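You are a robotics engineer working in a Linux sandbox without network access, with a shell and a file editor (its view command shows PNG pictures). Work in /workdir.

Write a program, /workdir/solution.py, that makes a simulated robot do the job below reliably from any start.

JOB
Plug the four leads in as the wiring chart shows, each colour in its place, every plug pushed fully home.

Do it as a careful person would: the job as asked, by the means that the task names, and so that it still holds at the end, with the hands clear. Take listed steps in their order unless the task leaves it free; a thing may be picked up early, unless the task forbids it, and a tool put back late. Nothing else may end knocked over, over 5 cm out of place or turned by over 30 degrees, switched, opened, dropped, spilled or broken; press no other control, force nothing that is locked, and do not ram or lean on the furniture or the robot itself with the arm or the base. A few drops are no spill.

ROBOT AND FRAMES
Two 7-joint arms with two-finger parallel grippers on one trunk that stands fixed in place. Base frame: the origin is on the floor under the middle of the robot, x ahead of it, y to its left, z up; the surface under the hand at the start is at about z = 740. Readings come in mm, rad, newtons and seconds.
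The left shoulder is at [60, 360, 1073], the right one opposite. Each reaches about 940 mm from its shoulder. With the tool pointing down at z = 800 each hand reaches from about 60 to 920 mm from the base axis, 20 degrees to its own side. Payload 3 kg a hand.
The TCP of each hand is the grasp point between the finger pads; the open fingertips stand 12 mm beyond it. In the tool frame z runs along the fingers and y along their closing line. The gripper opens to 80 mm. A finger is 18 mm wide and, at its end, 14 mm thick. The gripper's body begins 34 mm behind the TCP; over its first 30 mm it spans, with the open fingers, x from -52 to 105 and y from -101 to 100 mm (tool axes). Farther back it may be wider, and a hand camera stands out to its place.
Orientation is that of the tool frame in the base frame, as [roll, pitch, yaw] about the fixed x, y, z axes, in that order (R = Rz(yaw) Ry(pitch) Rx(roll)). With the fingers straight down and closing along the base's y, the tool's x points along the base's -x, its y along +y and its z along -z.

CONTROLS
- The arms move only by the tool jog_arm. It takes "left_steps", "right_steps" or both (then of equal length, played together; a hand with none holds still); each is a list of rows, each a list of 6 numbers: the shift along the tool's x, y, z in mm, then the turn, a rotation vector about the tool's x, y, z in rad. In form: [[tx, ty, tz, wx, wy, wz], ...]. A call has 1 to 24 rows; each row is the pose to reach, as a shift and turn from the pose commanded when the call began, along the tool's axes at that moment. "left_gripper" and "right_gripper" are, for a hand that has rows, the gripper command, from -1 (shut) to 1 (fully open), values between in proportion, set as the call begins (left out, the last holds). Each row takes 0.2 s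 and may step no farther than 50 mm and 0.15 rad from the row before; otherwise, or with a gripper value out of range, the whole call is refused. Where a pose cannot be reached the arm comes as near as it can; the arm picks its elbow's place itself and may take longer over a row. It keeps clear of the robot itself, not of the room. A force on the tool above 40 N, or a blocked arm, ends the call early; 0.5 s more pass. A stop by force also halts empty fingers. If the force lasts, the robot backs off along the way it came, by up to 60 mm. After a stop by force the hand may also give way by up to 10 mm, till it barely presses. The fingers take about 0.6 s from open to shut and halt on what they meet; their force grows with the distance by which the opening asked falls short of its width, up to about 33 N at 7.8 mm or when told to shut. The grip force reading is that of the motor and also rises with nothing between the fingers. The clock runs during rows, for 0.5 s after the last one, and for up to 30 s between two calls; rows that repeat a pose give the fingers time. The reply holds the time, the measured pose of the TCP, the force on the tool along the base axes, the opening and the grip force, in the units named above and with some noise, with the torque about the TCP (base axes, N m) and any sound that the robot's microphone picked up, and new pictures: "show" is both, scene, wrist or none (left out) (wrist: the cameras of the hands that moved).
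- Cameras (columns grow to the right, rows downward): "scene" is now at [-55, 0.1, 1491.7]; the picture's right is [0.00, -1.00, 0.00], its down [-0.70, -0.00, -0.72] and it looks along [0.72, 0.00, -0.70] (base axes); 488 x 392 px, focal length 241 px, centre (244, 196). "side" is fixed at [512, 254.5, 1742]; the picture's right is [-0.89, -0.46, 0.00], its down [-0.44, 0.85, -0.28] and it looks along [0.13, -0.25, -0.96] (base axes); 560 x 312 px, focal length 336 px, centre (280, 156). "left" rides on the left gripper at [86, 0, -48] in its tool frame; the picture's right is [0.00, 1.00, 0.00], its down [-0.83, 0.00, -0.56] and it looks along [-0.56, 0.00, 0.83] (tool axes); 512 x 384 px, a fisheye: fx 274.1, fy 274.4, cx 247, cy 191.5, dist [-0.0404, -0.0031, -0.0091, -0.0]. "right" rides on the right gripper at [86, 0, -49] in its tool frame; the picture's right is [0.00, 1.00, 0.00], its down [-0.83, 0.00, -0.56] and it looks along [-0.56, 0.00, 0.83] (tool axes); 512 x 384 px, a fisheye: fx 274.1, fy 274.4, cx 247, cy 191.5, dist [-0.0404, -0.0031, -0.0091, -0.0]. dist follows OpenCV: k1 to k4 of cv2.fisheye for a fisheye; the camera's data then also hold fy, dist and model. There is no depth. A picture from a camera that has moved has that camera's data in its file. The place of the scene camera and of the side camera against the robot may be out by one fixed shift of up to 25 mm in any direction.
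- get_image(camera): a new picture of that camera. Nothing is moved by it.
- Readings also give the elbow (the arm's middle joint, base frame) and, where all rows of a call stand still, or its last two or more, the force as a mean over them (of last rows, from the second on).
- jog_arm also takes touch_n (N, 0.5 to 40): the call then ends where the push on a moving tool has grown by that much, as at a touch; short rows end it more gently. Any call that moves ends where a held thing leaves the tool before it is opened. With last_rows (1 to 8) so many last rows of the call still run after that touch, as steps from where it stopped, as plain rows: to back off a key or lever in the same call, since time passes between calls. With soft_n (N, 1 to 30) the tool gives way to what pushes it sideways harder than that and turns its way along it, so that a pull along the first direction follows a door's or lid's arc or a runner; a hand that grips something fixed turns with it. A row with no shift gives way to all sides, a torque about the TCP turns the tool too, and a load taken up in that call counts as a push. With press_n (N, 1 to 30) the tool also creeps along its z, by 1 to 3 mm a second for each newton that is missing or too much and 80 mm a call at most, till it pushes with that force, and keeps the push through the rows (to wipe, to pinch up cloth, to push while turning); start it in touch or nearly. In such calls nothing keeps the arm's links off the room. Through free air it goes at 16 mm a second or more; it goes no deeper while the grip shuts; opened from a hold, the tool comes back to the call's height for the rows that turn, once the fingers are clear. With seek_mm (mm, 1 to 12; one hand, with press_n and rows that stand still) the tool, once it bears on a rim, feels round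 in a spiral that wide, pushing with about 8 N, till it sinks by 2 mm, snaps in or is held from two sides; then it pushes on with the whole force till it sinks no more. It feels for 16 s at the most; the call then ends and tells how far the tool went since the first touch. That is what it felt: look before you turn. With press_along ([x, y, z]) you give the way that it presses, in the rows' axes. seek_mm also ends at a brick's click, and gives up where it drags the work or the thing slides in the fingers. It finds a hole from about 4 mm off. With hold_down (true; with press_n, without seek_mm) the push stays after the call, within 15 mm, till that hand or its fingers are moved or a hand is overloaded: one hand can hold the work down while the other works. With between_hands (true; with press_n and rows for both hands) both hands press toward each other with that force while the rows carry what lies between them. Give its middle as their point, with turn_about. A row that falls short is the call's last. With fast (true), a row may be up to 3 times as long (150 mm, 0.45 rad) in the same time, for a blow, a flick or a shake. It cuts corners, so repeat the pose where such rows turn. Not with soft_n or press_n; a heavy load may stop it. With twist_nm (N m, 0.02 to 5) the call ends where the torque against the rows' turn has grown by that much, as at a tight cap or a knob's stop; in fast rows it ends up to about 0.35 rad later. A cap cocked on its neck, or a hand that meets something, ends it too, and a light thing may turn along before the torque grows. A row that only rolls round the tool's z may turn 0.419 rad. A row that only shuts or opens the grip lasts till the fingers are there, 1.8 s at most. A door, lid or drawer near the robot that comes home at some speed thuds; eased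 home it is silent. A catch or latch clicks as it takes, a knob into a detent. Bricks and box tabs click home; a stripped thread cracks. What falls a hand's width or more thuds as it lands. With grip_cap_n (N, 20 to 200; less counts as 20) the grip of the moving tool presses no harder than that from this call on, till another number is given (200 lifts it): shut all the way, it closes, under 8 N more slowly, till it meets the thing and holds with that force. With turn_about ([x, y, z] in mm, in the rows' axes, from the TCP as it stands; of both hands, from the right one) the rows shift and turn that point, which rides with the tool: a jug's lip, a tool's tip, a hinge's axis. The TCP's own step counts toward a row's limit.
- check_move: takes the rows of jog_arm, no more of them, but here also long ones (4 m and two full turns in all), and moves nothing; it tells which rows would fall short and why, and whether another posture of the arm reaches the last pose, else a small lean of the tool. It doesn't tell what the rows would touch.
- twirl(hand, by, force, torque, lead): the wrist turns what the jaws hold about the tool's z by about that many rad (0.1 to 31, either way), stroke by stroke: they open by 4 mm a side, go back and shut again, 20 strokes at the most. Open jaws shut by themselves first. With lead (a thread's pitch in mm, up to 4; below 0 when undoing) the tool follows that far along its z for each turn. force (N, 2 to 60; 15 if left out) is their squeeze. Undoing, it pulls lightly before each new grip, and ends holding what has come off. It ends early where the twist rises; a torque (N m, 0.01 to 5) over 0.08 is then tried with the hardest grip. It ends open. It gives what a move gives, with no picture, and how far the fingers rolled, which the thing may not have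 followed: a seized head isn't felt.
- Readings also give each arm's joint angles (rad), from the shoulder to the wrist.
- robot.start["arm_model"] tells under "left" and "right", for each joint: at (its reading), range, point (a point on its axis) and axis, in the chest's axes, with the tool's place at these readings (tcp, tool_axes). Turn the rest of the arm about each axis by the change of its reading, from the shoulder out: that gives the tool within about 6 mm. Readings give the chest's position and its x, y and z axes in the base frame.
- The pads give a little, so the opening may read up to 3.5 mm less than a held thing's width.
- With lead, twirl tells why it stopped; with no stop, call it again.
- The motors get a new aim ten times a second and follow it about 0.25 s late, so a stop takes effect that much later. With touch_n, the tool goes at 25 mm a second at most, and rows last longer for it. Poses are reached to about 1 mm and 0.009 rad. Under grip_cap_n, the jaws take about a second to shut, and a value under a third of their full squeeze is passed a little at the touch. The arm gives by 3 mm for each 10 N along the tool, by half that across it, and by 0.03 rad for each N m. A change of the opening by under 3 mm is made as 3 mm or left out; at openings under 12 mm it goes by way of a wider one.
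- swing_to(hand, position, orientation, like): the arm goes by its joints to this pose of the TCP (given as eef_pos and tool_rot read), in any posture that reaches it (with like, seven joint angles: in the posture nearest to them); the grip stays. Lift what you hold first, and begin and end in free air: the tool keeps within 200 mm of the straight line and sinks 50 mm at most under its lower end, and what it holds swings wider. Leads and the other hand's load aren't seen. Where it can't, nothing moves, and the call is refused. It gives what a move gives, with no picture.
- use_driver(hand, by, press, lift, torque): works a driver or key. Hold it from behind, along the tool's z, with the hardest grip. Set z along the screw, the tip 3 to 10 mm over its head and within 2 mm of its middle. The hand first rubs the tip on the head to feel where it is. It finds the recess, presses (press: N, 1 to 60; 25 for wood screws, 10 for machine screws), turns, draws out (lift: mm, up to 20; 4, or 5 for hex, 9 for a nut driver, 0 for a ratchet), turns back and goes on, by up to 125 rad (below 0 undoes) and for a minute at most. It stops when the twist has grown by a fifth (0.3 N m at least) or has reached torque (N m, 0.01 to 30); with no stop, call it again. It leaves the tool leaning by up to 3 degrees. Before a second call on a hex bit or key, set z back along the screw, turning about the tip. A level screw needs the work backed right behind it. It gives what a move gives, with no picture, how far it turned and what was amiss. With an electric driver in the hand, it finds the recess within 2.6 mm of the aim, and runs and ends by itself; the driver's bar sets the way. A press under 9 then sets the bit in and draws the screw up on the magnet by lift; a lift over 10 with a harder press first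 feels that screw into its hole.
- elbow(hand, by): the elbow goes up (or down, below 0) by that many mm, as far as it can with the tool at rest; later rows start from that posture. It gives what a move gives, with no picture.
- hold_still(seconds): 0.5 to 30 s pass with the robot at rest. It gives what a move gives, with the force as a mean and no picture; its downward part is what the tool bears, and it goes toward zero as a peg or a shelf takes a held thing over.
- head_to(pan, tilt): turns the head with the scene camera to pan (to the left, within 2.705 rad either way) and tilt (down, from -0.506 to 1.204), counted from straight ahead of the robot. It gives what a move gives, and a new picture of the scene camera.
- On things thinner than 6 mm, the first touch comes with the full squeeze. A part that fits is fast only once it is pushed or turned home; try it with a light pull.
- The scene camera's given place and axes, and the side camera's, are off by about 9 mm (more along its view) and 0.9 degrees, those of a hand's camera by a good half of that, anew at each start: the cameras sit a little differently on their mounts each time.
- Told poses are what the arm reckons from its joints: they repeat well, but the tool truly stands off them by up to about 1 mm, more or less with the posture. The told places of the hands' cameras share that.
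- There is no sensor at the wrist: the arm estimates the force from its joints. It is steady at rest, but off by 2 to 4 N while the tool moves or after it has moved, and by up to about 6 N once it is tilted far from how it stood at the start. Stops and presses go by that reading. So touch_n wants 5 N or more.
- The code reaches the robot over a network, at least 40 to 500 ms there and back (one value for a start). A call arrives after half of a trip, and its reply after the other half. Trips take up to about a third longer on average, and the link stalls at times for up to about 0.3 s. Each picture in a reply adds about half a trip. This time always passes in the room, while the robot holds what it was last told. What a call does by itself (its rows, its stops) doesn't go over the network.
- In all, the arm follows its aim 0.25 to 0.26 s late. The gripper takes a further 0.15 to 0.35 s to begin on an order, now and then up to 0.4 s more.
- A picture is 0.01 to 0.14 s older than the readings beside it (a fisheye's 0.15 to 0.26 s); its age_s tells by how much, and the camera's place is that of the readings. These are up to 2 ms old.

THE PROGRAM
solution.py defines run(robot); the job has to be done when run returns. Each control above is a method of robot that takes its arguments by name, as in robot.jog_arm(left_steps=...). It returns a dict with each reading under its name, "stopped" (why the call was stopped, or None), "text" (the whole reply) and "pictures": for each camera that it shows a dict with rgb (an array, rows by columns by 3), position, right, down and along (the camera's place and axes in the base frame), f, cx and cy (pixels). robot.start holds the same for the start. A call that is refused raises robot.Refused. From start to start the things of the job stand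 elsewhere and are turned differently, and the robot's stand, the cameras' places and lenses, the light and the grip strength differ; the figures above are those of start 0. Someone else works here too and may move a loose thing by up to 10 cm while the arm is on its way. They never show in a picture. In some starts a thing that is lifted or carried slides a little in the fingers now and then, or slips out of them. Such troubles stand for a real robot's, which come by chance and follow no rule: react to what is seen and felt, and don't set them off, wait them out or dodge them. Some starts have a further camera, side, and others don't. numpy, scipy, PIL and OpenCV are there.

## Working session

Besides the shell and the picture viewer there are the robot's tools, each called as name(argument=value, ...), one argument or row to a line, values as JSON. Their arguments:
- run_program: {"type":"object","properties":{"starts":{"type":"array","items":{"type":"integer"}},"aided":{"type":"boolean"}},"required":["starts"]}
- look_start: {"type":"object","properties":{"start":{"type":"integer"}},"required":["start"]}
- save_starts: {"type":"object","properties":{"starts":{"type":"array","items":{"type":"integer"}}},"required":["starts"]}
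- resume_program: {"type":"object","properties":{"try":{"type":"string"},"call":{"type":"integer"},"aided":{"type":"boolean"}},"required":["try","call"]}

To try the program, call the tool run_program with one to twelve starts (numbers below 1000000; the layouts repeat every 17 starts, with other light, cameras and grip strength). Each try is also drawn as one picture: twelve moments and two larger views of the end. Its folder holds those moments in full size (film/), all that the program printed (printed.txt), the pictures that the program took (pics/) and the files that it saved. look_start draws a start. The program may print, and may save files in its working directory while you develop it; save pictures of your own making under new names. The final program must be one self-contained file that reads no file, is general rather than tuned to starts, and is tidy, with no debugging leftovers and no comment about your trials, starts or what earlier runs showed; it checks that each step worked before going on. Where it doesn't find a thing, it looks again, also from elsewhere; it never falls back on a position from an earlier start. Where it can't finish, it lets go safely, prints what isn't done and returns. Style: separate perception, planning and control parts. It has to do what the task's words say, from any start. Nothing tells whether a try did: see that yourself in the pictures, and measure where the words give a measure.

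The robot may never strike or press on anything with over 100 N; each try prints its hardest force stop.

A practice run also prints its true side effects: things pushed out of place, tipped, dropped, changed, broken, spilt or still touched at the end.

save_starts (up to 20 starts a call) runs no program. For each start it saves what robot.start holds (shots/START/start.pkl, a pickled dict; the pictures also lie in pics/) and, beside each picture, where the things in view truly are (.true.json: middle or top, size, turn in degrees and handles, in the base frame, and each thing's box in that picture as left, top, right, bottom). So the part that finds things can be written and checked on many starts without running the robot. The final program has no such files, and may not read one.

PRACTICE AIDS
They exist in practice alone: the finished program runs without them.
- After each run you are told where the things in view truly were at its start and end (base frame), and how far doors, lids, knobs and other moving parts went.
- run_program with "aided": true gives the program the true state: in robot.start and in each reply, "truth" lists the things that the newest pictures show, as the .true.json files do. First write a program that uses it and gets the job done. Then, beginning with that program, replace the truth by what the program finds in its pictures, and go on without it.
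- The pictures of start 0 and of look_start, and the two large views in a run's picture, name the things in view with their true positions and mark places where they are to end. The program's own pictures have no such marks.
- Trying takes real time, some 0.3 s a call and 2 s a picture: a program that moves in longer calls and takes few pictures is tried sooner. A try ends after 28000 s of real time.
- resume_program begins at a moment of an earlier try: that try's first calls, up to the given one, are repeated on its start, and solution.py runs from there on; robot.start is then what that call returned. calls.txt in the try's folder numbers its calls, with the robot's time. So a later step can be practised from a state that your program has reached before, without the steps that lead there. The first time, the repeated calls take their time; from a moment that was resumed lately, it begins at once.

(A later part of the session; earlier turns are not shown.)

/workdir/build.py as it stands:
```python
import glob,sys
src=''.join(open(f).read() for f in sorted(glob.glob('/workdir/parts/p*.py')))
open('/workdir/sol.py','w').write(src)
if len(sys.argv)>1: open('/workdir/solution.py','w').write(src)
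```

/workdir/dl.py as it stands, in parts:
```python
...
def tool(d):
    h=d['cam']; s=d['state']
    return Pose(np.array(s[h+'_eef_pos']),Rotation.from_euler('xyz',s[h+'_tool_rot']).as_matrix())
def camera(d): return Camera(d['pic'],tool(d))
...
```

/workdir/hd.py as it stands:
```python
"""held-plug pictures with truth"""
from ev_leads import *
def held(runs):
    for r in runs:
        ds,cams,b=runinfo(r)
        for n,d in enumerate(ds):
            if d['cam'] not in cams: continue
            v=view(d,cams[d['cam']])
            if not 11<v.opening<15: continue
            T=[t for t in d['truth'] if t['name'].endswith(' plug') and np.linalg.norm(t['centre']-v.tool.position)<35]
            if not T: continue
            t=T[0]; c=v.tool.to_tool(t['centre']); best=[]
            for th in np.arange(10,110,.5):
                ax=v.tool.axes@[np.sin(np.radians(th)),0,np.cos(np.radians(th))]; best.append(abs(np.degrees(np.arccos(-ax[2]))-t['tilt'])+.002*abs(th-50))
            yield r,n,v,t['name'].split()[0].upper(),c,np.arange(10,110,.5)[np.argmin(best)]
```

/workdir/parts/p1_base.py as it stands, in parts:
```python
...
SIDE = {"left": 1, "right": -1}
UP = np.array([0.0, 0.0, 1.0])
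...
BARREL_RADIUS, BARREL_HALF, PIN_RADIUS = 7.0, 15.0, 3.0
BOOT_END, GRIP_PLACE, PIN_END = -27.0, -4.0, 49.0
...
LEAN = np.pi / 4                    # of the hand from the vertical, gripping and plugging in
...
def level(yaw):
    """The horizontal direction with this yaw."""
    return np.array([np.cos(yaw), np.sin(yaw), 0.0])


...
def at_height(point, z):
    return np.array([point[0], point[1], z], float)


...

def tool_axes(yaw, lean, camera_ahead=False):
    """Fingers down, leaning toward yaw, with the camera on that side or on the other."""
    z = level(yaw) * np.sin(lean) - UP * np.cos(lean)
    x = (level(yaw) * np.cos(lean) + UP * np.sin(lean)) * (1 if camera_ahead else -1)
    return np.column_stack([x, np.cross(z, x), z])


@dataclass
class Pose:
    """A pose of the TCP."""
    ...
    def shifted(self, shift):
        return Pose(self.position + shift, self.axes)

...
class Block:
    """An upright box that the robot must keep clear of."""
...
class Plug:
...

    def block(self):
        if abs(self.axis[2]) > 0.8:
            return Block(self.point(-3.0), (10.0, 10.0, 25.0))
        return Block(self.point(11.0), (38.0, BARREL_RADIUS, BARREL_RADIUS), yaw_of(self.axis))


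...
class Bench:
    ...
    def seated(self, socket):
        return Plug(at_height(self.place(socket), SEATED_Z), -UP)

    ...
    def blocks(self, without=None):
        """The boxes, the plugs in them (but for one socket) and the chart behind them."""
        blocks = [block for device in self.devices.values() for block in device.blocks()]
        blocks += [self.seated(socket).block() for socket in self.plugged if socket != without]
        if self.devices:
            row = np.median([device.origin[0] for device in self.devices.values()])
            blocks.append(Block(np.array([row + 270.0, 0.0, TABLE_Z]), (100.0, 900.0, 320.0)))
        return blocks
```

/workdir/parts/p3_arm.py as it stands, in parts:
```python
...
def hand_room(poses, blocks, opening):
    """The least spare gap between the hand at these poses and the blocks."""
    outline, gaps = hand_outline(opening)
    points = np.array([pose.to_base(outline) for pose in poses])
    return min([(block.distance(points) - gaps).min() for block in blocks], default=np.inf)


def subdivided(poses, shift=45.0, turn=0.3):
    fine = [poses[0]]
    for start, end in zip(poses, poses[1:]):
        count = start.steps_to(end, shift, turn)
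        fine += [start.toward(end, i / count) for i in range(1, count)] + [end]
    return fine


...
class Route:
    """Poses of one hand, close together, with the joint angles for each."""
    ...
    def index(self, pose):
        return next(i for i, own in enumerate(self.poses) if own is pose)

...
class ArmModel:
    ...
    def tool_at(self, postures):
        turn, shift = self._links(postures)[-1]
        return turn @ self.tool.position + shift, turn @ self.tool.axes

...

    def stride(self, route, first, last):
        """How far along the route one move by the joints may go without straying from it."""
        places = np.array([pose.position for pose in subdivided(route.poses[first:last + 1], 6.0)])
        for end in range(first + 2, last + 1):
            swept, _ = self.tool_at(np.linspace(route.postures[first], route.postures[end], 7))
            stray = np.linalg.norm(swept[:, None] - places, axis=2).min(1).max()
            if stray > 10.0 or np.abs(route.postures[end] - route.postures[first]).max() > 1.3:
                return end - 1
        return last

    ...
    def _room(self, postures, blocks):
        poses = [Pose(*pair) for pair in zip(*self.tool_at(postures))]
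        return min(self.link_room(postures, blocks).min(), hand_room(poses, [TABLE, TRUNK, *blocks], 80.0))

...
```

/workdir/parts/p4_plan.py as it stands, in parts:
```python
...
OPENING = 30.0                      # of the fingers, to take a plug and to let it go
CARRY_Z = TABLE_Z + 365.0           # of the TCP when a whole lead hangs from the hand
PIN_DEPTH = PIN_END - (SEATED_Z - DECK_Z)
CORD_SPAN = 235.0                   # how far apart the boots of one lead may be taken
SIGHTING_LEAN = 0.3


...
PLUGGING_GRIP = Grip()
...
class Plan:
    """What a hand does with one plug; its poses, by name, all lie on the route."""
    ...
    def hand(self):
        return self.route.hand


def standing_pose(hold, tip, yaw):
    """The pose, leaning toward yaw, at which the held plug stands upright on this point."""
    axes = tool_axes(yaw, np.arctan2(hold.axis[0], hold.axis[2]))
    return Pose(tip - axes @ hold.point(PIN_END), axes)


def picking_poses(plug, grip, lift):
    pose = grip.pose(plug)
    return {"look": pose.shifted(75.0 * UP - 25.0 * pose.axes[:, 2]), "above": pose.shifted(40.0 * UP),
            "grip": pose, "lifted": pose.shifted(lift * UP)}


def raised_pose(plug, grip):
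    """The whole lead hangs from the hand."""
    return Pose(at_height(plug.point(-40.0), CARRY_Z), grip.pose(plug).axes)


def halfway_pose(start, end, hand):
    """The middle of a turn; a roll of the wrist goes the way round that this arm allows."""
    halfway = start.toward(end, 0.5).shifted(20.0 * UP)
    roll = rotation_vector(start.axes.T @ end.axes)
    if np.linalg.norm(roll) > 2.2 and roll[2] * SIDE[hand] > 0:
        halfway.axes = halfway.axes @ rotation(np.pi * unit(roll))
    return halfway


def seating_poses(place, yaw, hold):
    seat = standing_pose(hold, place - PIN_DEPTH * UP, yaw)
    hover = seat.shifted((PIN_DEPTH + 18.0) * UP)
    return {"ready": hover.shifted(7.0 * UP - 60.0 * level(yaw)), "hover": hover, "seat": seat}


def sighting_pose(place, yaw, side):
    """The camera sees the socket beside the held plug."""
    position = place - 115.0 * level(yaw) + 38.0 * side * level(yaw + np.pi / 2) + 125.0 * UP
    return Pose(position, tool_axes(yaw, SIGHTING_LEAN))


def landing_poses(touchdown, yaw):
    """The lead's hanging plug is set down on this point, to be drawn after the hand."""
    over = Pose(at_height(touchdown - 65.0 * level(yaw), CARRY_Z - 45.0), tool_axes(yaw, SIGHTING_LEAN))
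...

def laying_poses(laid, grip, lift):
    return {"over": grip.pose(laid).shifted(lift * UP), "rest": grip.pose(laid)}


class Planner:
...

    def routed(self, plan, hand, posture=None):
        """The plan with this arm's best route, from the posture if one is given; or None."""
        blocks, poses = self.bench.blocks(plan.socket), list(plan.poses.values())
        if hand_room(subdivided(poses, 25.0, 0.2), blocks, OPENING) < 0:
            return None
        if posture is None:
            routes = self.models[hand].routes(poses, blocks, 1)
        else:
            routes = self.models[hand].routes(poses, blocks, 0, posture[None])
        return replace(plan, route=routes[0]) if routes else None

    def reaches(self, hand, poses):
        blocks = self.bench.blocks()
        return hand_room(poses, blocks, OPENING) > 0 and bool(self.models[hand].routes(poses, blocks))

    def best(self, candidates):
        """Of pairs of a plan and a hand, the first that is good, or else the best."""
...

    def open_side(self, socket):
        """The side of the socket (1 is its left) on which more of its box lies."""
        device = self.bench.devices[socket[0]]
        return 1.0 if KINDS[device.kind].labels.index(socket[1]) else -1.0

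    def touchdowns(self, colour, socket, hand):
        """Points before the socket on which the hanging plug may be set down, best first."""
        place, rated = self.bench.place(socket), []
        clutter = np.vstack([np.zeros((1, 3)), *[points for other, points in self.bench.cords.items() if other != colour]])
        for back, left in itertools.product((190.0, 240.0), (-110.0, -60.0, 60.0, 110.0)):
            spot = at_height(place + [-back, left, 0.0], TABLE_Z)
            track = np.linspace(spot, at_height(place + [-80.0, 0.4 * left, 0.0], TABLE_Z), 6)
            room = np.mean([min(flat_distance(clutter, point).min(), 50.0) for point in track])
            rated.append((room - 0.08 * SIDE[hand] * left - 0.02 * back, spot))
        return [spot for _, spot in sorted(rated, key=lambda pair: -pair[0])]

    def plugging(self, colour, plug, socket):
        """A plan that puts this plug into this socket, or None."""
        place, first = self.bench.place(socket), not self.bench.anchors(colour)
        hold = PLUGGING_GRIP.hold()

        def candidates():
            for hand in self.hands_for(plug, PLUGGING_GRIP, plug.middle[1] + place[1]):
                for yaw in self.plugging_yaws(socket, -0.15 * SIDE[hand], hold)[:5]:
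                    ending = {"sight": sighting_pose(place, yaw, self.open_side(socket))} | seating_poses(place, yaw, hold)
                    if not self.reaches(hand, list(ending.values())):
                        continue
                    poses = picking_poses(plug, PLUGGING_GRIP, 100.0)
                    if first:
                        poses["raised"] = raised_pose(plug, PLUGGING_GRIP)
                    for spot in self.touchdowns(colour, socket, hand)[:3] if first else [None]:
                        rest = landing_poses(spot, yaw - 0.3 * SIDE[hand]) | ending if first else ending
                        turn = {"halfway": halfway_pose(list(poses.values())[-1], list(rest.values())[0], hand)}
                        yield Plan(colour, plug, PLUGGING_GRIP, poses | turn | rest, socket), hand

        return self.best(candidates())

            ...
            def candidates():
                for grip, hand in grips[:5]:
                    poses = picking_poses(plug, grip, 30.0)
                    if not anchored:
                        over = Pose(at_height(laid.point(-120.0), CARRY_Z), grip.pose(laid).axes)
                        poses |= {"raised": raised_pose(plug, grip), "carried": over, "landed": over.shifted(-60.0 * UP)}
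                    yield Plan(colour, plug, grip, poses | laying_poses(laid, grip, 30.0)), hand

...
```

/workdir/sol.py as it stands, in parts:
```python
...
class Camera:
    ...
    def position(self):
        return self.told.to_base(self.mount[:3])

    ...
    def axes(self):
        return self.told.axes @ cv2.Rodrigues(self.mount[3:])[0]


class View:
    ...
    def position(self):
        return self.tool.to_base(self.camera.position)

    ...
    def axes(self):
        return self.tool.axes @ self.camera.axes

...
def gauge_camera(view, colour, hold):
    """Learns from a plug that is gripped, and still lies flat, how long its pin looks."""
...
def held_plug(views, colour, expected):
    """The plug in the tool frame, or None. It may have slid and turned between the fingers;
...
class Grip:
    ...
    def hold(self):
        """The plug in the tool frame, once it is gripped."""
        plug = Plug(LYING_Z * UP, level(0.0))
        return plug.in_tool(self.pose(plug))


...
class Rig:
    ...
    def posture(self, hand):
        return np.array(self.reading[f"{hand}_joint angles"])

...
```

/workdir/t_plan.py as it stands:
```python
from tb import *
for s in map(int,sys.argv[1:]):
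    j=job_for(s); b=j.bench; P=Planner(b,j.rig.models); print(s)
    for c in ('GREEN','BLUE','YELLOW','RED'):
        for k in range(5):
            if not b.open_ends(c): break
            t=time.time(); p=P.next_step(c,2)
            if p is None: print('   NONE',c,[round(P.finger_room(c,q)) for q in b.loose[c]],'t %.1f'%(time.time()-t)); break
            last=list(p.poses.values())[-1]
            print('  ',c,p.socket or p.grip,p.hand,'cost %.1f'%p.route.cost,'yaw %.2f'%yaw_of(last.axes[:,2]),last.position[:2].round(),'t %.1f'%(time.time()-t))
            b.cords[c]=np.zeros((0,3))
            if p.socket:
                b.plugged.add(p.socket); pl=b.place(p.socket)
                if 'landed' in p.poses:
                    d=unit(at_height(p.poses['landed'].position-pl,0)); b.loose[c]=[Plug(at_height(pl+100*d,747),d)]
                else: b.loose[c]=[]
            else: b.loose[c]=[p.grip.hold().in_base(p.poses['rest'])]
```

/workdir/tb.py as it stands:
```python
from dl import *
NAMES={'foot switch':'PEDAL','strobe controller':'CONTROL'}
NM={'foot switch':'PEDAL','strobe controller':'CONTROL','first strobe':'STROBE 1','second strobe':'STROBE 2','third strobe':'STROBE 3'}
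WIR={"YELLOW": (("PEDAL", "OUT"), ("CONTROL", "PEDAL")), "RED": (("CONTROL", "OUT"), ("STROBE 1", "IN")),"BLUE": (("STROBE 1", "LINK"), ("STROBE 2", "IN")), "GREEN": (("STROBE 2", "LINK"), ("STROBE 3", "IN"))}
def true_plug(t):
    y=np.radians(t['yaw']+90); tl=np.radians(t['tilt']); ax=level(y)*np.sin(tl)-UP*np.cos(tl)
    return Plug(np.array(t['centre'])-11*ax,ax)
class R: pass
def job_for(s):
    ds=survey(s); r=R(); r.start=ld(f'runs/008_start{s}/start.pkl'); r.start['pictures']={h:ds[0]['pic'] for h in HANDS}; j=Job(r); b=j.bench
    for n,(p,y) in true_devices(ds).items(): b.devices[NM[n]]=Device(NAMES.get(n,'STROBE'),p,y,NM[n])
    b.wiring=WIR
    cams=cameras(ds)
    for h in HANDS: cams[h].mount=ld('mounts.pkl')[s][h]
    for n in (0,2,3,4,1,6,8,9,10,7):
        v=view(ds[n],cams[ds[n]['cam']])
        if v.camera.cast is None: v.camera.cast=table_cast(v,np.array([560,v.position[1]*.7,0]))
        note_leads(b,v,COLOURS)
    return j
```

```bash
cd /workdir && cat > ev_hold.py <<'E'
from hd import *
H=PLUGGING_GRIP.hold()
def groups(runs):
    for r in runs:
        cur=[]
        for it in list(held([r]))+[None]:
            up=it is not None and abs(it[2].axes[2,2])<.6
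            if cur and (not up or it[3]!=cur[-1][3] or it[1]-cur[-1][1]>2): yield cur; cur=[]
            if it is None: break
            _,n,v,c,cen,th=it
            if v.tool.position[2]<760 and abs(th-45)<=1 and v.tool.axes[2,0]>.6: gauge_camera(v,c,H)
            if up and v.tool.position[2]>850: cur.append(it)
if __name__=='__main__':
  E=[]
  for g in groups(sys.argv[1:]):
    V=[i[2] for i in g][-3:]; c=g[0][3]; th=np.median([i[5] for i in g][-3:])
    def f(V):
        p=held_plug(V,c,H); return None if p is None else round(np.degrees(np.arctan2(p.axis[0],p.axis[2])),1)
    p=held_plug(V,c,H)
    print(g[0][0],[i[1] for i in g],c,'true',th,'fit',f(V),'slide %.1f'%((p.middle-H.middle)@H.axis) if p else '','single',[f([v]) for v in V],np.round(V[0].camera.pin_excess,1))
    if p: E.append(f(V)-th)
  print(np.mean(E),np.std(E),np.abs(E).max())
E
python3 ev_hold.py 014_start0 014_start5 014_start9 009_start0 009_start5 009_start16 | sed 's/np.float64//g'
```

```text
014_start0 [16, 17, 18] GREEN true 49.0 fit 48.0 slide -1.7 single [(51.2), (47.5), (49.5)] [0.]
014_start0 [35, 36, 37] YELLOW true 46.0 fit 44.9 slide -3.6 single [(62.6), (44.6), (45.4)] [1.]
014_start0 [47, 48, 49] RED true 56.0 fit 55.7 slide -1.8 single [(64.0), (54.8), (57.0)] [0.  0.1]
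014_start5 [14, 15, 16] GREEN true 46.0 fit 45.8 slide -1.1 single [(46.3), (45.1), (52.0)] [0.3]
014_start5 [26, 27, 28] YELLOW true 45.0 fit 58.9 slide 2.0 single [(58.7), (46.7), (57.5)] [1.]
014_start5 [36, 37, 38] RED true 48.0 fit 47.1 slide -0.9 single [(53.6), (47.2), (30.1)] [0.3 0.3]
014_start9 [14, 15, 16] GREEN true 50.0 fit 49.6 slide 0.4 single [(51.5), (49.2), (49.6)] [-0.1]
014_start9 [35, 36, 37] YELLOW true 49.0 fit 50.2 slide 0.7 single [(57.2), (50.3), (50.7)] [0.4]
009_start0 [14, 15] YELLOW true 50.75 fit 62.3 slide -1.0 single [(62.1), (46.2)] [0.6]
009_start5 [14, 15] YELLOW true 45.5 fit 47.3 slide -1.5 single [(42.8), (47.8)] [1.]
009_start16 [14, 15] YELLOW true 45.0 fit 58.9 slide 4.2 single [(60.7), (60.3)] [-0.1]
3.495454545454545 5.980363874056133 13.899999999999999
```

```bash
cd /workdir && python3 - <<'E'
p='parts/p3_arm.py'; s=open(p).read()
s=s.replace('''    def stride(self, route, first, last):''','''    def bridged(self, firsts, seconds, blocks):
        """The best route that goes on from one of the first to one of the second by a move of the
        joints, in which the hand stays high and points down; or None."""
        def cost(pair):
            return pair[0].cost + pair[1].cost + 0.2 * np.linalg.norm(pair[1].postures[0] - pair[0].postures[-1])

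        for first, second in sorted(itertools.product(firsts, seconds), key=cost)[:300:3]:
            start, end = first.postures[-1], second.postures[0]
            postures = np.linspace(start, end, 3 + int(np.abs(end - start).max() / 0.2))
            places, axes = self.tool_at(postures)
            low, high = places[[0, -1]].min(0) - (70.0, 70.0, 25.0), places[[0, -1]].max(0) + (50.0, 70.0, 150.0)
            if ((low < places) & (places < high)).all() and axes[:, 2, 2].max() < -0.3 and self._room(postures, blocks) > 10.0:
                poses = first.poses + [Pose(*pair) for pair in zip(places, axes)][1:-1] + second.poses
                return Route(self.hand, poses, np.vstack([first.postures, postures[1:-1], second.postures]), cost((first, second)))
        return None

    def stride(self, route, first, last):''')
open(p,'w').write(s)

p='parts/p4_plan.py'; s=open(p).read()
s=s.replace("SIGHTING_LEAN = 0.3\n","")
a=s.index("def seating_poses"); b=s.index("def laying_poses")
s=s[:a]+'''def seating_poses(place, yaw, hold):
    """From the first of these poses the camera sees the socket beyond the held plug."""
    seat = standing_pose(hold, place - PIN_DEPTH * UP, yaw)
    hover = seat.shifted((PIN_DEPTH + 18.0) * UP)
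    return {"sight": hover.shifted(70.0 * UP - 65.0 * level(yaw)), "hover": hover, "seat": seat}


def landing_poses(touchdown, yaw):
    """The lead's hanging plug is set down on this point, to be drawn after the hand."""
    over = Pose(at_height(touchdown - 55.0 * level(yaw), CARRY_Z - 30.0), tool_axes(yaw, LEAN))
    return {"carried": over, "landed": over.shifted(-75.0 * UP)}


'''+s[b:]
s=s.replace('''def halfway_pose(start, end, hand):''','''def halfway_pose(start, end, hand):''')
a=s.index("    def routed("); b=s.index("    def reaches(")
s=s[:a]+'''    def routed(self, plan, hand, posture=None):
        """The plan with this arm's best route, from the posture if one is given; or None.
        While a whole lead hangs from the hand, the arm is free to change its posture."""
        model, blocks, poses = self.models[hand], self.bench.blocks(plan.socket), list(plan.poses.values())
        split = list(plan.poses).index("carried") if "carried" in plan.poses else len(poses)
        first, second = poses[:split], poses[split:]
        if any(hand_room(subdivided(part, 25.0, 0.2), blocks, OPENING) < 0 for part in (first, second) if part):
            return None
        routes = model.routes(first, blocks, 1) if posture is None else model.routes(first, blocks, 0, posture[None])
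        route = routes[0] if routes else None
        if routes and second:
            route = model.bridged(routes, model.routes(second, blocks, len(second) - 1), blocks)
        return replace(plan, route=route) if route else None

'''+s[b:]
a=s.index("    def open_side("); b=s.index("    def touchdowns(")
s=s[:a]+s[b:]
a=s.index("                    ending = {\"sight\""); b=s.index("        return self.best(candidates())")
s=s[:a]+'''                    ending = seating_poses(place, yaw, hold)
                    if not self.reaches(hand, list(ending.values())):
                        continue
                    start = picking_poses(plug, PLUGGING_GRIP, 100.0)
                    if first:
                        ways = [{"raised": raised_pose(plug, PLUGGING_GRIP)} | landing_poses(spot, yaw - 0.3 * SIDE[hand])
                                for spot in self.touchdowns(colour, socket, hand)[:3]]
                    else:
                        ways = [{"halfway": halfway_pose(start["lifted"], ending["sight"], hand)}]
                    for way in ways:
                        yield Plan(colour, plug, PLUGGING_GRIP, start | way | ending, socket), hand

'''+s[b:]
open(p,'w').write(s)

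p='parts/p1_base.py'; s=open(p).read()
a=s.index("    def block(self):"); b=s.index("@dataclass\nclass Kind")
s=s[:a].rstrip()+"\n\n\n"+s[b:]
s=s.replace('''        blocks += [self.seated(socket).block() for socket in self.plugged if socket != without]
''','''        blocks += [Block(self.seated(socket).middle, (radius, radius, top)) for socket in self.plugged - {without}
                   for radius, top in ((BARREL_RADIUS, BARREL_HALF), (3.5, -BOOT_END))]
''')
open(p,'w').write(s)
E
python3 build.py; (python3 t_plan.py 0 2 5 > /tmp/a.txt & python3 t_plan.py 9 16 13 > /tmp/b.txt; wait; cat /tmp/a.txt /tmp/b.txt) | sed 's/camera_ahead=//;s/Grip(lean=/(/;s/0.7853981633974483/.79/' | paste - - 
```

```text
0	   GREEN ('STROBE 2', 'LINK') right cost 1.5 yaw 0.15 [ 812. -256.] t 0.5
   GREEN (-0.3, True) right cost 0.2 yaw -0.62 [ 583. -203.] t 0.7	   GREEN ('STROBE 3', 'IN') right cost 0.4 yaw 0.15 [ 817. -355.] t 0.2
   BLUE ('STROBE 1', 'LINK') left cost 1.9 yaw -0.15 [784. -56.] t 0.2	   BLUE (-0.3, True) right cost 0.2 yaw -0.28 [552. -85.] t 0.7
   BLUE ('STROBE 2', 'IN') right cost 0.3 yaw 0.15 [ 806. -176.] t 0.2	   YELLOW ('PEDAL', 'OUT') left cost 1.0 yaw -0.15 [862. 326.] t 0.2
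   YELLOW (-.79, False) left cost 0.2 yaw 1.16 [646. 239.] t 0.5	   YELLOW ('CONTROL', 'PEDAL') left cost 0.3 yaw -0.15 [820. 214.] t 0.2
   RED ('CONTROL', 'OUT') right cost 3.5 yaw 0.15 [809. 132.] t 0.2	   RED (-0.3, True) left cost 0.8 yaw 1.02 [586.  80.] t 0.6
   RED ('STROBE 1', 'IN') left cost 0.3 yaw -0.15 [799.  23.] t 0.2	2
   GREEN ('STROBE 2', 'LINK') right cost 2.9 yaw 0.30 [ 752. -257.] t 1.4	   NONE GREEN [62] t 2.0
   BLUE ('STROBE 1', 'LINK') left cost 2.0 yaw -0.15 [757. -63.] t 0.2	   BLUE (-0.3, True) right cost 0.3 yaw -0.58 [ 538. -114.] t 0.7
   BLUE ('STROBE 2', 'IN') right cost 0.7 yaw 0.15 [ 752. -176.] t 0.2	   YELLOW ('PEDAL', 'OUT') left cost 3.6 yaw -0.15 [788. 305.] t 0.2
   YELLOW (-.79, False) left cost 1.3 yaw -0.34 [560. 388.] t 0.5	   YELLOW ('CONTROL', 'PEDAL') left cost 1.0 yaw -0.15 [736. 208.] t 0.2
   RED ('CONTROL', 'OUT') right cost 3.4 yaw 0.15 [739. 125.] t 0.4	   RED (-0.3, True) left cost 1.4 yaw 0.75 [519.  43.] t 0.6
   RED ('STROBE 1', 'IN') left cost 0.3 yaw -0.00 [772.  14.] t 0.2	5
   GREEN ('STROBE 2', 'LINK') right cost 1.6 yaw 0.15 [ 727. -136.] t 0.2	   GREEN (-0.3, True) right cost 0.3 yaw -0.05 [ 489. -122.] t 0.8
   GREEN ('STROBE 3', 'IN') right cost 1.1 yaw 0.45 [ 703. -246.] t 0.4	   BLUE ('STROBE 1', 'LINK') left cost 2.1 yaw -0.15 [701.  32.] t 0.2
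   BLUE (-0.3, True) right cost 0.1 yaw 0.64 [475. -26.] t 0.7	   BLUE ('STROBE 2', 'IN') right cost 0.4 yaw 0.15 [728. -56.] t 0.2
   YELLOW ('PEDAL', 'OUT') left cost 3.6 yaw -0.45 [730. 425.] t 1.4	   YELLOW (-0.3, True) left cost 0.2 yaw -0.15 [497. 458.] t 0.9
   YELLOW ('CONTROL', 'PEDAL') left cost 0.6 yaw -0.45 [691. 312.] t 0.5	   RED ('CONTROL', 'OUT') right cost 1.4 yaw 0.15 [697. 227.] t 2.2
   RED (-0.3, False) left cost 0.2 yaw 0.24 [466. 171.] t 0.7	   RED ('STROBE 1', 'IN') left cost 1.2 yaw -0.15 [700. 112.] t 0.2
9	   GREEN ('STROBE 2', 'LINK') right cost 1.6 yaw 0.15 [731. -97.] t 0.4
   GREEN (-0.3, True) right cost 0.7 yaw -0.49 [510. -74.] t 0.7	   GREEN ('STROBE 3', 'IN') right cost 1.4 yaw 0.15 [ 724. -196.] t 0.2
   BLUE ('STROBE 1', 'LINK') left cost 0.9 yaw -0.15 [693.  86.] t 0.2	   BLUE (-0.3, True) left cost 0.7 yaw 0.04 [455.  74.] t 0.7
   BLUE ('STROBE 2', 'IN') left cost 0.8 yaw 0.15 [728. -17.] t 0.2	   YELLOW ('PEDAL', 'OUT') left cost 3.7 yaw -0.15 [746. 465.] t 0.2
   YELLOW (-.79, False) left cost 1.1 yaw -0.17 [507. 507.] t 0.7	   YELLOW ('CONTROL', 'PEDAL') left cost 1.0 yaw -0.30 [703. 358.] t 0.3
   RED ('CONTROL', 'OUT') left cost 2.4 yaw 0.15 [709. 275.] t 1.0	   RED (-0.3, True) left cost 1.0 yaw 0.34 [482. 194.] t 1.0
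   RED ('STROBE 1', 'IN') left cost 0.3 yaw -0.90 [699. 171.] t 0.6	16
   GREEN ('STROBE 2', 'LINK') right cost 2.4 yaw 0.15 [ 775. -105.] t 0.2	   GREEN (-0.3, True) left cost 0.2 yaw -1.29 [581.   4.] t 0.7
   GREEN ('STROBE 3', 'IN') right cost 0.3 yaw 0.30 [ 814. -210.] t 0.2	   BLUE ('STROBE 1', 'LINK') left cost 2.6 yaw -0.15 [760.  82.] t 0.2
   BLUE (-0.3, True) left cost 0.9 yaw 0.72 [537.   5.] t 0.7	   BLUE ('STROBE 2', 'IN') right cost 0.5 yaw 0.15 [771. -25.] t 0.2
   YELLOW ('PEDAL', 'OUT') left cost 2.0 yaw -0.15 [780. 465.] t 0.2	   YELLOW (-0.3, True) left cost 0.2 yaw -0.59 [556. 509.] t 0.6
   YELLOW ('CONTROL', 'PEDAL') left cost 0.9 yaw -0.15 [750. 359.] t 0.2	   RED ('CONTROL', 'OUT') left cost 3.1 yaw -0.00 [750. 278.] t 0.7
   RED (-0.3, True) left cost 0.2 yaw 0.12 [511. 249.] t 0.7	   RED ('STROBE 1', 'IN') left cost 0.9 yaw -0.15 [745. 160.] t 0.2
13	   GREEN ('STROBE 2', 'LINK') right cost 1.1 yaw 0.15 [ 691. -105.] t 0.2
   GREEN (-0.3, True) right cost 0.9 yaw -0.21 [459. -53.] t 0.6	   GREEN ('STROBE 3', 'IN') right cost 1.0 yaw 0.30 [ 733. -205.] t 0.2
   NONE BLUE [-6] t 0.0	   YELLOW ('PEDAL', 'OUT') left cost 4.1 yaw -0.30 [721. 453.] t 4.9
   YELLOW (-0.3, True) left cost 0.2 yaw -0.37 [500. 539.] t 0.8	   YELLOW ('CONTROL', 'PEDAL') left cost 1.0 yaw -0.30 [694. 361.] t 0.4
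   RED ('CONTROL', 'OUT') right cost 3.1 yaw 0.45 [693. 275.] t 2.8	   RED (-0.3, True) left cost 1.1 yaw 0.49 [483. 162.] t 0.8
   RED ('STROBE 1', 'IN') left cost 0.6 yaw -0.60 [717. 167.] t 0.4	
```

```bash
cd /workdir && ls && wc -l parts/*.py && cat build.py
```

```text
__pycache__
ba0.pkl
ba0.py
build.py
dev.py
dev13.py
dl.py
ev_hold.py
ev_leads.py
ex.py
hd.py
leads.pkl
lg.py
lib0.py
marks.pkl
mock.py
mont.py
montage.py
mounts.pkl
mounts_old.pkl
o1.txt
o2.txt
p2d_hold_draft.py
parts
pics
runs
shots
shs.py
shw.py
sol.py
solution.py
start0
t_ba.py
t_ba2.py
t_leads.py
t_marks.py
t_plan.py
tb.py
tr.py
tt.py
v
  205 parts/p1_base.py
   90 parts/p2_see.py
  189 parts/p2b_sockets.py
  102 parts/p2c_leads.py
   80 parts/p2d_hold.py
  230 parts/p3_arm.py
  255 parts/p4_plan.py
  101 parts/p5_rig.py
  150 parts/p6_job.py
 1402 total
import glob,sys
src=''.join(open(f).read() for f in sorted(glob.glob('/workdir/parts/p*.py')))
open('/workdir/sol.py','w').write(src)
if len(sys.argv)>1: open('/workdir/solution.py','w').write(src)
```

```bash
cd /workdir && cat parts/p1_base.py parts/p2_see.py
```

```text
"""Plug four jack leads into a chain of strobes, as the wiring chart shows.

The hand cameras find the boxes, their sockets and the chart, and are calibrated on the
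sockets. A plug is gripped off the table with the hand leaning by 45 degrees, so that half a
roll of the wrist stands it upright in full view of the hand camera. It is sighted onto its
socket and pushed home. Lengths are in mm, in the base frame unless said otherwise.

Parts: geometry and the model of the work, perception, planning, control.
"""
import itertools
from dataclasses import dataclass, field, replace
from functools import cache, cached_property

import cv2
import numpy as np
from scipy.interpolate import CubicSpline
from scipy.ndimage import gaussian_filter1d
from scipy.optimize import least_squares, linear_sum_assignment
from scipy.spatial.transform import Rotation

# ======================================================================================
# Geometry and the model of the work
# ======================================================================================

HANDS = ("left", "right")
SIDE = {"left": 1, "right": -1}
UP = np.array([0.0, 0.0, 1.0])
TABLE_Z = 740.0
DECK_Z = TABLE_Z + 44.0             # the tops of the boxes, where the sockets are
SOCKET_PITCH = 80.0                 # between the two sockets of one box

# A plug, along its axis from the middle of its coloured barrel.
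BARREL_RADIUS, BARREL_HALF, PIN_RADIUS = 7.0, 15.0, 3.0
BOOT_END, GRIP_PLACE, PIN_END = -27.0, -4.0, 49.0
SEATED_Z = DECK_Z + 19.0            # the middle of the barrel of a plug that is fully home

LEAN = np.pi / 4                    # of the hand from the vertical, gripping and plugging in
CAMERA_PLACE = np.array([86.0, 0.0, -48.0])     # in the tool frame
CAMERA_SLANT = np.radians(34.0)                 # of its view from the tool's z


def unit(vector):
    vector = np.asarray(vector, float)
    return vector / np.linalg.norm(vector, axis=-1, keepdims=True)


def level(yaw):
    """The horizontal direction with this yaw."""
    return np.array([np.cos(yaw), np.sin(yaw), 0.0])


def yaw_of(vector):
    return float(np.arctan2(vector[1], vector[0]))


def wrap(angle):
    return (angle + np.pi) % (2 * np.pi) - np.pi


def at_height(point, z):
    return np.array([point[0], point[1], z], float)


def flat_distance(a, b):
    return np.linalg.norm(np.asarray(a)[..., :2] - np.asarray(b)[..., :2], axis=-1)


def rotation(vector):
    return Rotation.from_rotvec(vector).as_matrix()


def rotation_vector(matrix):
    return Rotation.from_matrix(matrix).as_rotvec()


def tool_axes(yaw, lean, camera_ahead=False):
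    """Fingers down, leaning toward yaw, with the camera on that side or on the other."""
    z = level(yaw) * np.sin(lean) - UP * np.cos(lean)
    x = (level(yaw) * np.cos(lean) + UP * np.sin(lean)) * (1 if camera_ahead else -1)
    return np.column_stack([x, np.cross(z, x), z])


@dataclass
class Pose:
    """A pose of the TCP."""
    position: np.ndarray
    axes: np.ndarray

    def shifted(self, shift):
        return Pose(self.position + shift, self.axes)

    def to_base(self, point):
        return self.position + np.asarray(point) @ self.axes.T

    def to_tool(self, point):
        return (np.asarray(point) - self.position) @ self.axes

    def toward(self, other, share):
        turn = rotation_vector(self.axes.T @ other.axes)
        return Pose(self.position + share * (other.position - self.position),
                    self.axes @ rotation(share * turn))

    def steps_to(self, other, shift, turn):
        """How many steps of at most this shift and turn lead to the other pose."""
        angle = np.linalg.norm(rotation_vector(self.axes.T @ other.axes))
        way = np.linalg.norm(other.position - self.position)
        return max(1, int(np.ceil(max(way / shift, angle / turn))))


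@dataclass
class Block:
    """An upright box that the robot must keep clear of."""
    middle: np.ndarray
    half: tuple
    yaw: float = 0.0

    def distance(self, points):
        local = np.abs((points - self.middle) @ rotation(UP * self.yaw)) - self.half
        return np.linalg.norm(np.maximum(local, 0), axis=-1) + np.minimum(local.max(-1), 0)


@dataclass
class Plug:
    """The middle of a plug's barrel and the direction of its pin."""
    middle: np.ndarray
    axis: np.ndarray

    def point(self, along):
        return self.middle + along * self.axis

    def in_tool(self, pose):
        return Plug(pose.to_tool(self.middle), self.axis @ pose.axes)

    def in_base(self, pose):
        return Plug(pose.to_base(self.middle), pose.axes @ self.axis)


@dataclass
class Kind:
    """A kind of box: its sockets from left to right, and its parts as (front, back, half
    width, top), measured from the middle of its row of sockets."""
    labels: tuple
    parts: tuple


KINDS = {
    "PEDAL": Kind(("OUT",), ((-30, 120, 38, DECK_Z), (35, 120, 38, DECK_Z + 14))),
    "CONTROL": Kind(("PEDAL", "OUT"), ((-30, 115, 75, DECK_Z),)),
    "STROBE": Kind(("IN", "LINK"), ((-30, 115, 75, DECK_Z), (55, 115, 75, DECK_Z + 74))),
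}


@dataclass
class Device:
    """A box; origin is the middle of its row of sockets, yaw points to its back."""
    kind: str
    origin: np.ndarray
    yaw: float
    name: str = ""

    def point(self, back, left, up=0.0):
        return self.origin + back * level(self.yaw) + left * level(self.yaw + np.pi / 2) + up * UP

    def socket(self, label):
        labels = KINDS[self.kind].labels
        return self.point(0.0, SOCKET_PITCH * ((len(labels) - 1) / 2 - labels.index(label)))

    def blocks(self):
        return [Block(at_height(self.point((front + back) / 2, 0), (TABLE_Z + top) / 2),
                      ((back - front) / 2, half, (top - TABLE_Z) / 2), self.yaw)
                for front, back, half, top in KINDS[self.kind].parts]


@dataclass
class Bench:
    """What is known of the work. A socket goes by (name of its box, its label)."""
    devices: dict = field(default_factory=dict)     # name -> Device
    wiring: dict = field(default_factory=dict)      # colour -> its two sockets
    plugged: set = field(default_factory=set)       # the sockets that hold a plug
    loose: dict = field(default_factory=dict)       # colour -> the Plugs lying about
    cords: dict = field(default_factory=dict)       # colour -> points of its lead on the table

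    def place(self, socket):
        return self.devices[socket[0]].socket(socket[1])

    def open_ends(self, colour):
        return [socket for socket in self.wiring[colour] if socket not in self.plugged]

    def seated(self, socket):
        return Plug(at_height(self.place(socket), SEATED_Z), -UP)

    def anchors(self, colour):
        """The plugs of this lead that are in their sockets."""
        return [self.seated(socket) for socket in self.wiring[colour] if socket in self.plugged]

    def blocks(self, without=None):
        """The boxes, the plugs in them (but for one socket) and the chart behind them."""
        blocks = [block for device in self.devices.values() for block in device.blocks()]
        blocks += [Block(self.seated(socket).middle, (radius, radius, top)) for socket in self.plugged - {without}
                   for radius, top in ((BARREL_RADIUS, BARREL_HALF), (3.5, -BOOT_END))]
        if self.devices:
            row = np.median([device.origin[0] for device in self.devices.values()])
            blocks.append(Block(np.array([row + 270.0, 0.0, TABLE_Z]), (100.0, 900.0, 320.0)))
        return blocks


# ======================================================================================
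# Perception
# ======================================================================================

FINE_STEP = 0.25                    # mm to a pixel, where a part of a picture is looked at closely
FINGER_SECTIONS = (((0, 12), (14, 12), (0, -10), (16, -8)), ((2, -10), (16, -6), (12, -36), (30, -30)))


class Camera:
    """A hand camera: its told pose in the tool frame, the shift and turn in its own axes that
    correct that, the hue that the table top has in its pictures, and by how much a held plug's
    pin has looked longer than it should."""

    def __init__(self, picture, tool):
        axes = np.column_stack([picture["right"], picture["down"], picture["along"]])
        self.told = Pose(tool.to_tool(picture["position"]), Rotation.from_matrix(tool.axes.T @ axes).as_matrix())
        self.mount = np.zeros(6)
        self.cast = None
        self.pin_excess = []

    @property
    def position(self):
        return self.told.to_base(self.mount[:3])

    @property
    def axes(self):
        return self.told.axes @ cv2.Rodrigues(self.mount[3:])[0]


class View:
    """A picture of a hand camera (a fisheye), with the hand's pose and opening."""

    def __init__(self, picture, camera, tool, opening):
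        self.rgb = picture["rgb"]
        self.camera, self.tool, self.opening = camera, tool, opening
        self.focal = np.array([picture["f"], picture["fy"]])
        self.centre = np.array([picture["cx"], picture["cy"]])
        self.lens = np.r_[np.asarray(picture["dist"], float)[::-1], 1.0]

    @property
    def position(self):
        return self.tool.to_base(self.camera.position)

    @property
    def axes(self):
        return self.tool.axes @ self.camera.axes

    def project(self, points):
        local = (np.asarray(points) - self.position) @ self.axes
        radius = np.hypot(local[..., 0], local[..., 1]) + 1e-9
        angle = np.arctan2(radius, local[..., 2])
        held = np.minimum(angle, 1.3)
        bent = angle * np.polyval(self.lens, held ** 2)
        return local[..., :2] * (bent / radius)[..., None] * self.focal + self.centre

    def rays(self, pixels):
        local = (np.asarray(pixels) - self.centre) / self.focal
        bent = np.linalg.norm(local, axis=-1, keepdims=True) + 1e-9
        angle = bent
        for _ in range(10):
            angle = bent / np.polyval(self.lens, np.minimum(angle, 1.3) ** 2)
        return np.concatenate([local * np.sin(angle) / bent, np.cos(angle)], -1) @ self.axes.T

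    def on_level(self, pixels, z):
        """Where the pixels' rays meet the horizontal plane at this height."""
        rays = self.rays(pixels)
        return self.position + rays * ((z - self.position[2]) / np.minimum(rays[..., 2:], -1e-3))

    def sample(self, image, points):
        """The image, which has this picture's layout, at a grid of points in the room."""
        pixels = self.project(points).astype(np.float32)
        return cv2.remap(image, pixels[..., 0], pixels[..., 1], cv2.INTER_LINEAR)

    @cached_property
    def grey(self):
        """The logarithm of the brightness, in which shadows keep their contrast."""
        return np.log(self.rgb.mean(2, dtype=np.float32) + 12.0)

    @cached_property
    def clear(self):
        """1 where the picture shows the room, 0 where it shows the hand."""
        hand = np.zeros(self.rgb.shape[:2], np.uint8)
        edge = self.project(self.tool.to_base([(20, y, -27) for y in range(-130, 131, 10)]))
        cv2.fillPoly(hand, [np.vstack([edge, [(999, 999), (-999, 999)]]).astype(np.int32)], 1)
        for side, section in itertools.product((-1, 1), FINGER_SECTIONS):
            corners = [(x, side * (self.opening / 2 + y), z) for x in (-10, 10) for y, z in section]
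            pixels = self.project(self.tool.to_base(corners)).astype(np.int32)
            cv2.fillConvexPoly(hand, cv2.convexHull(pixels), 1)
        return 1.0 - cv2.dilate(hand, np.ones((17, 17), np.uint8)).astype(np.float32)
```

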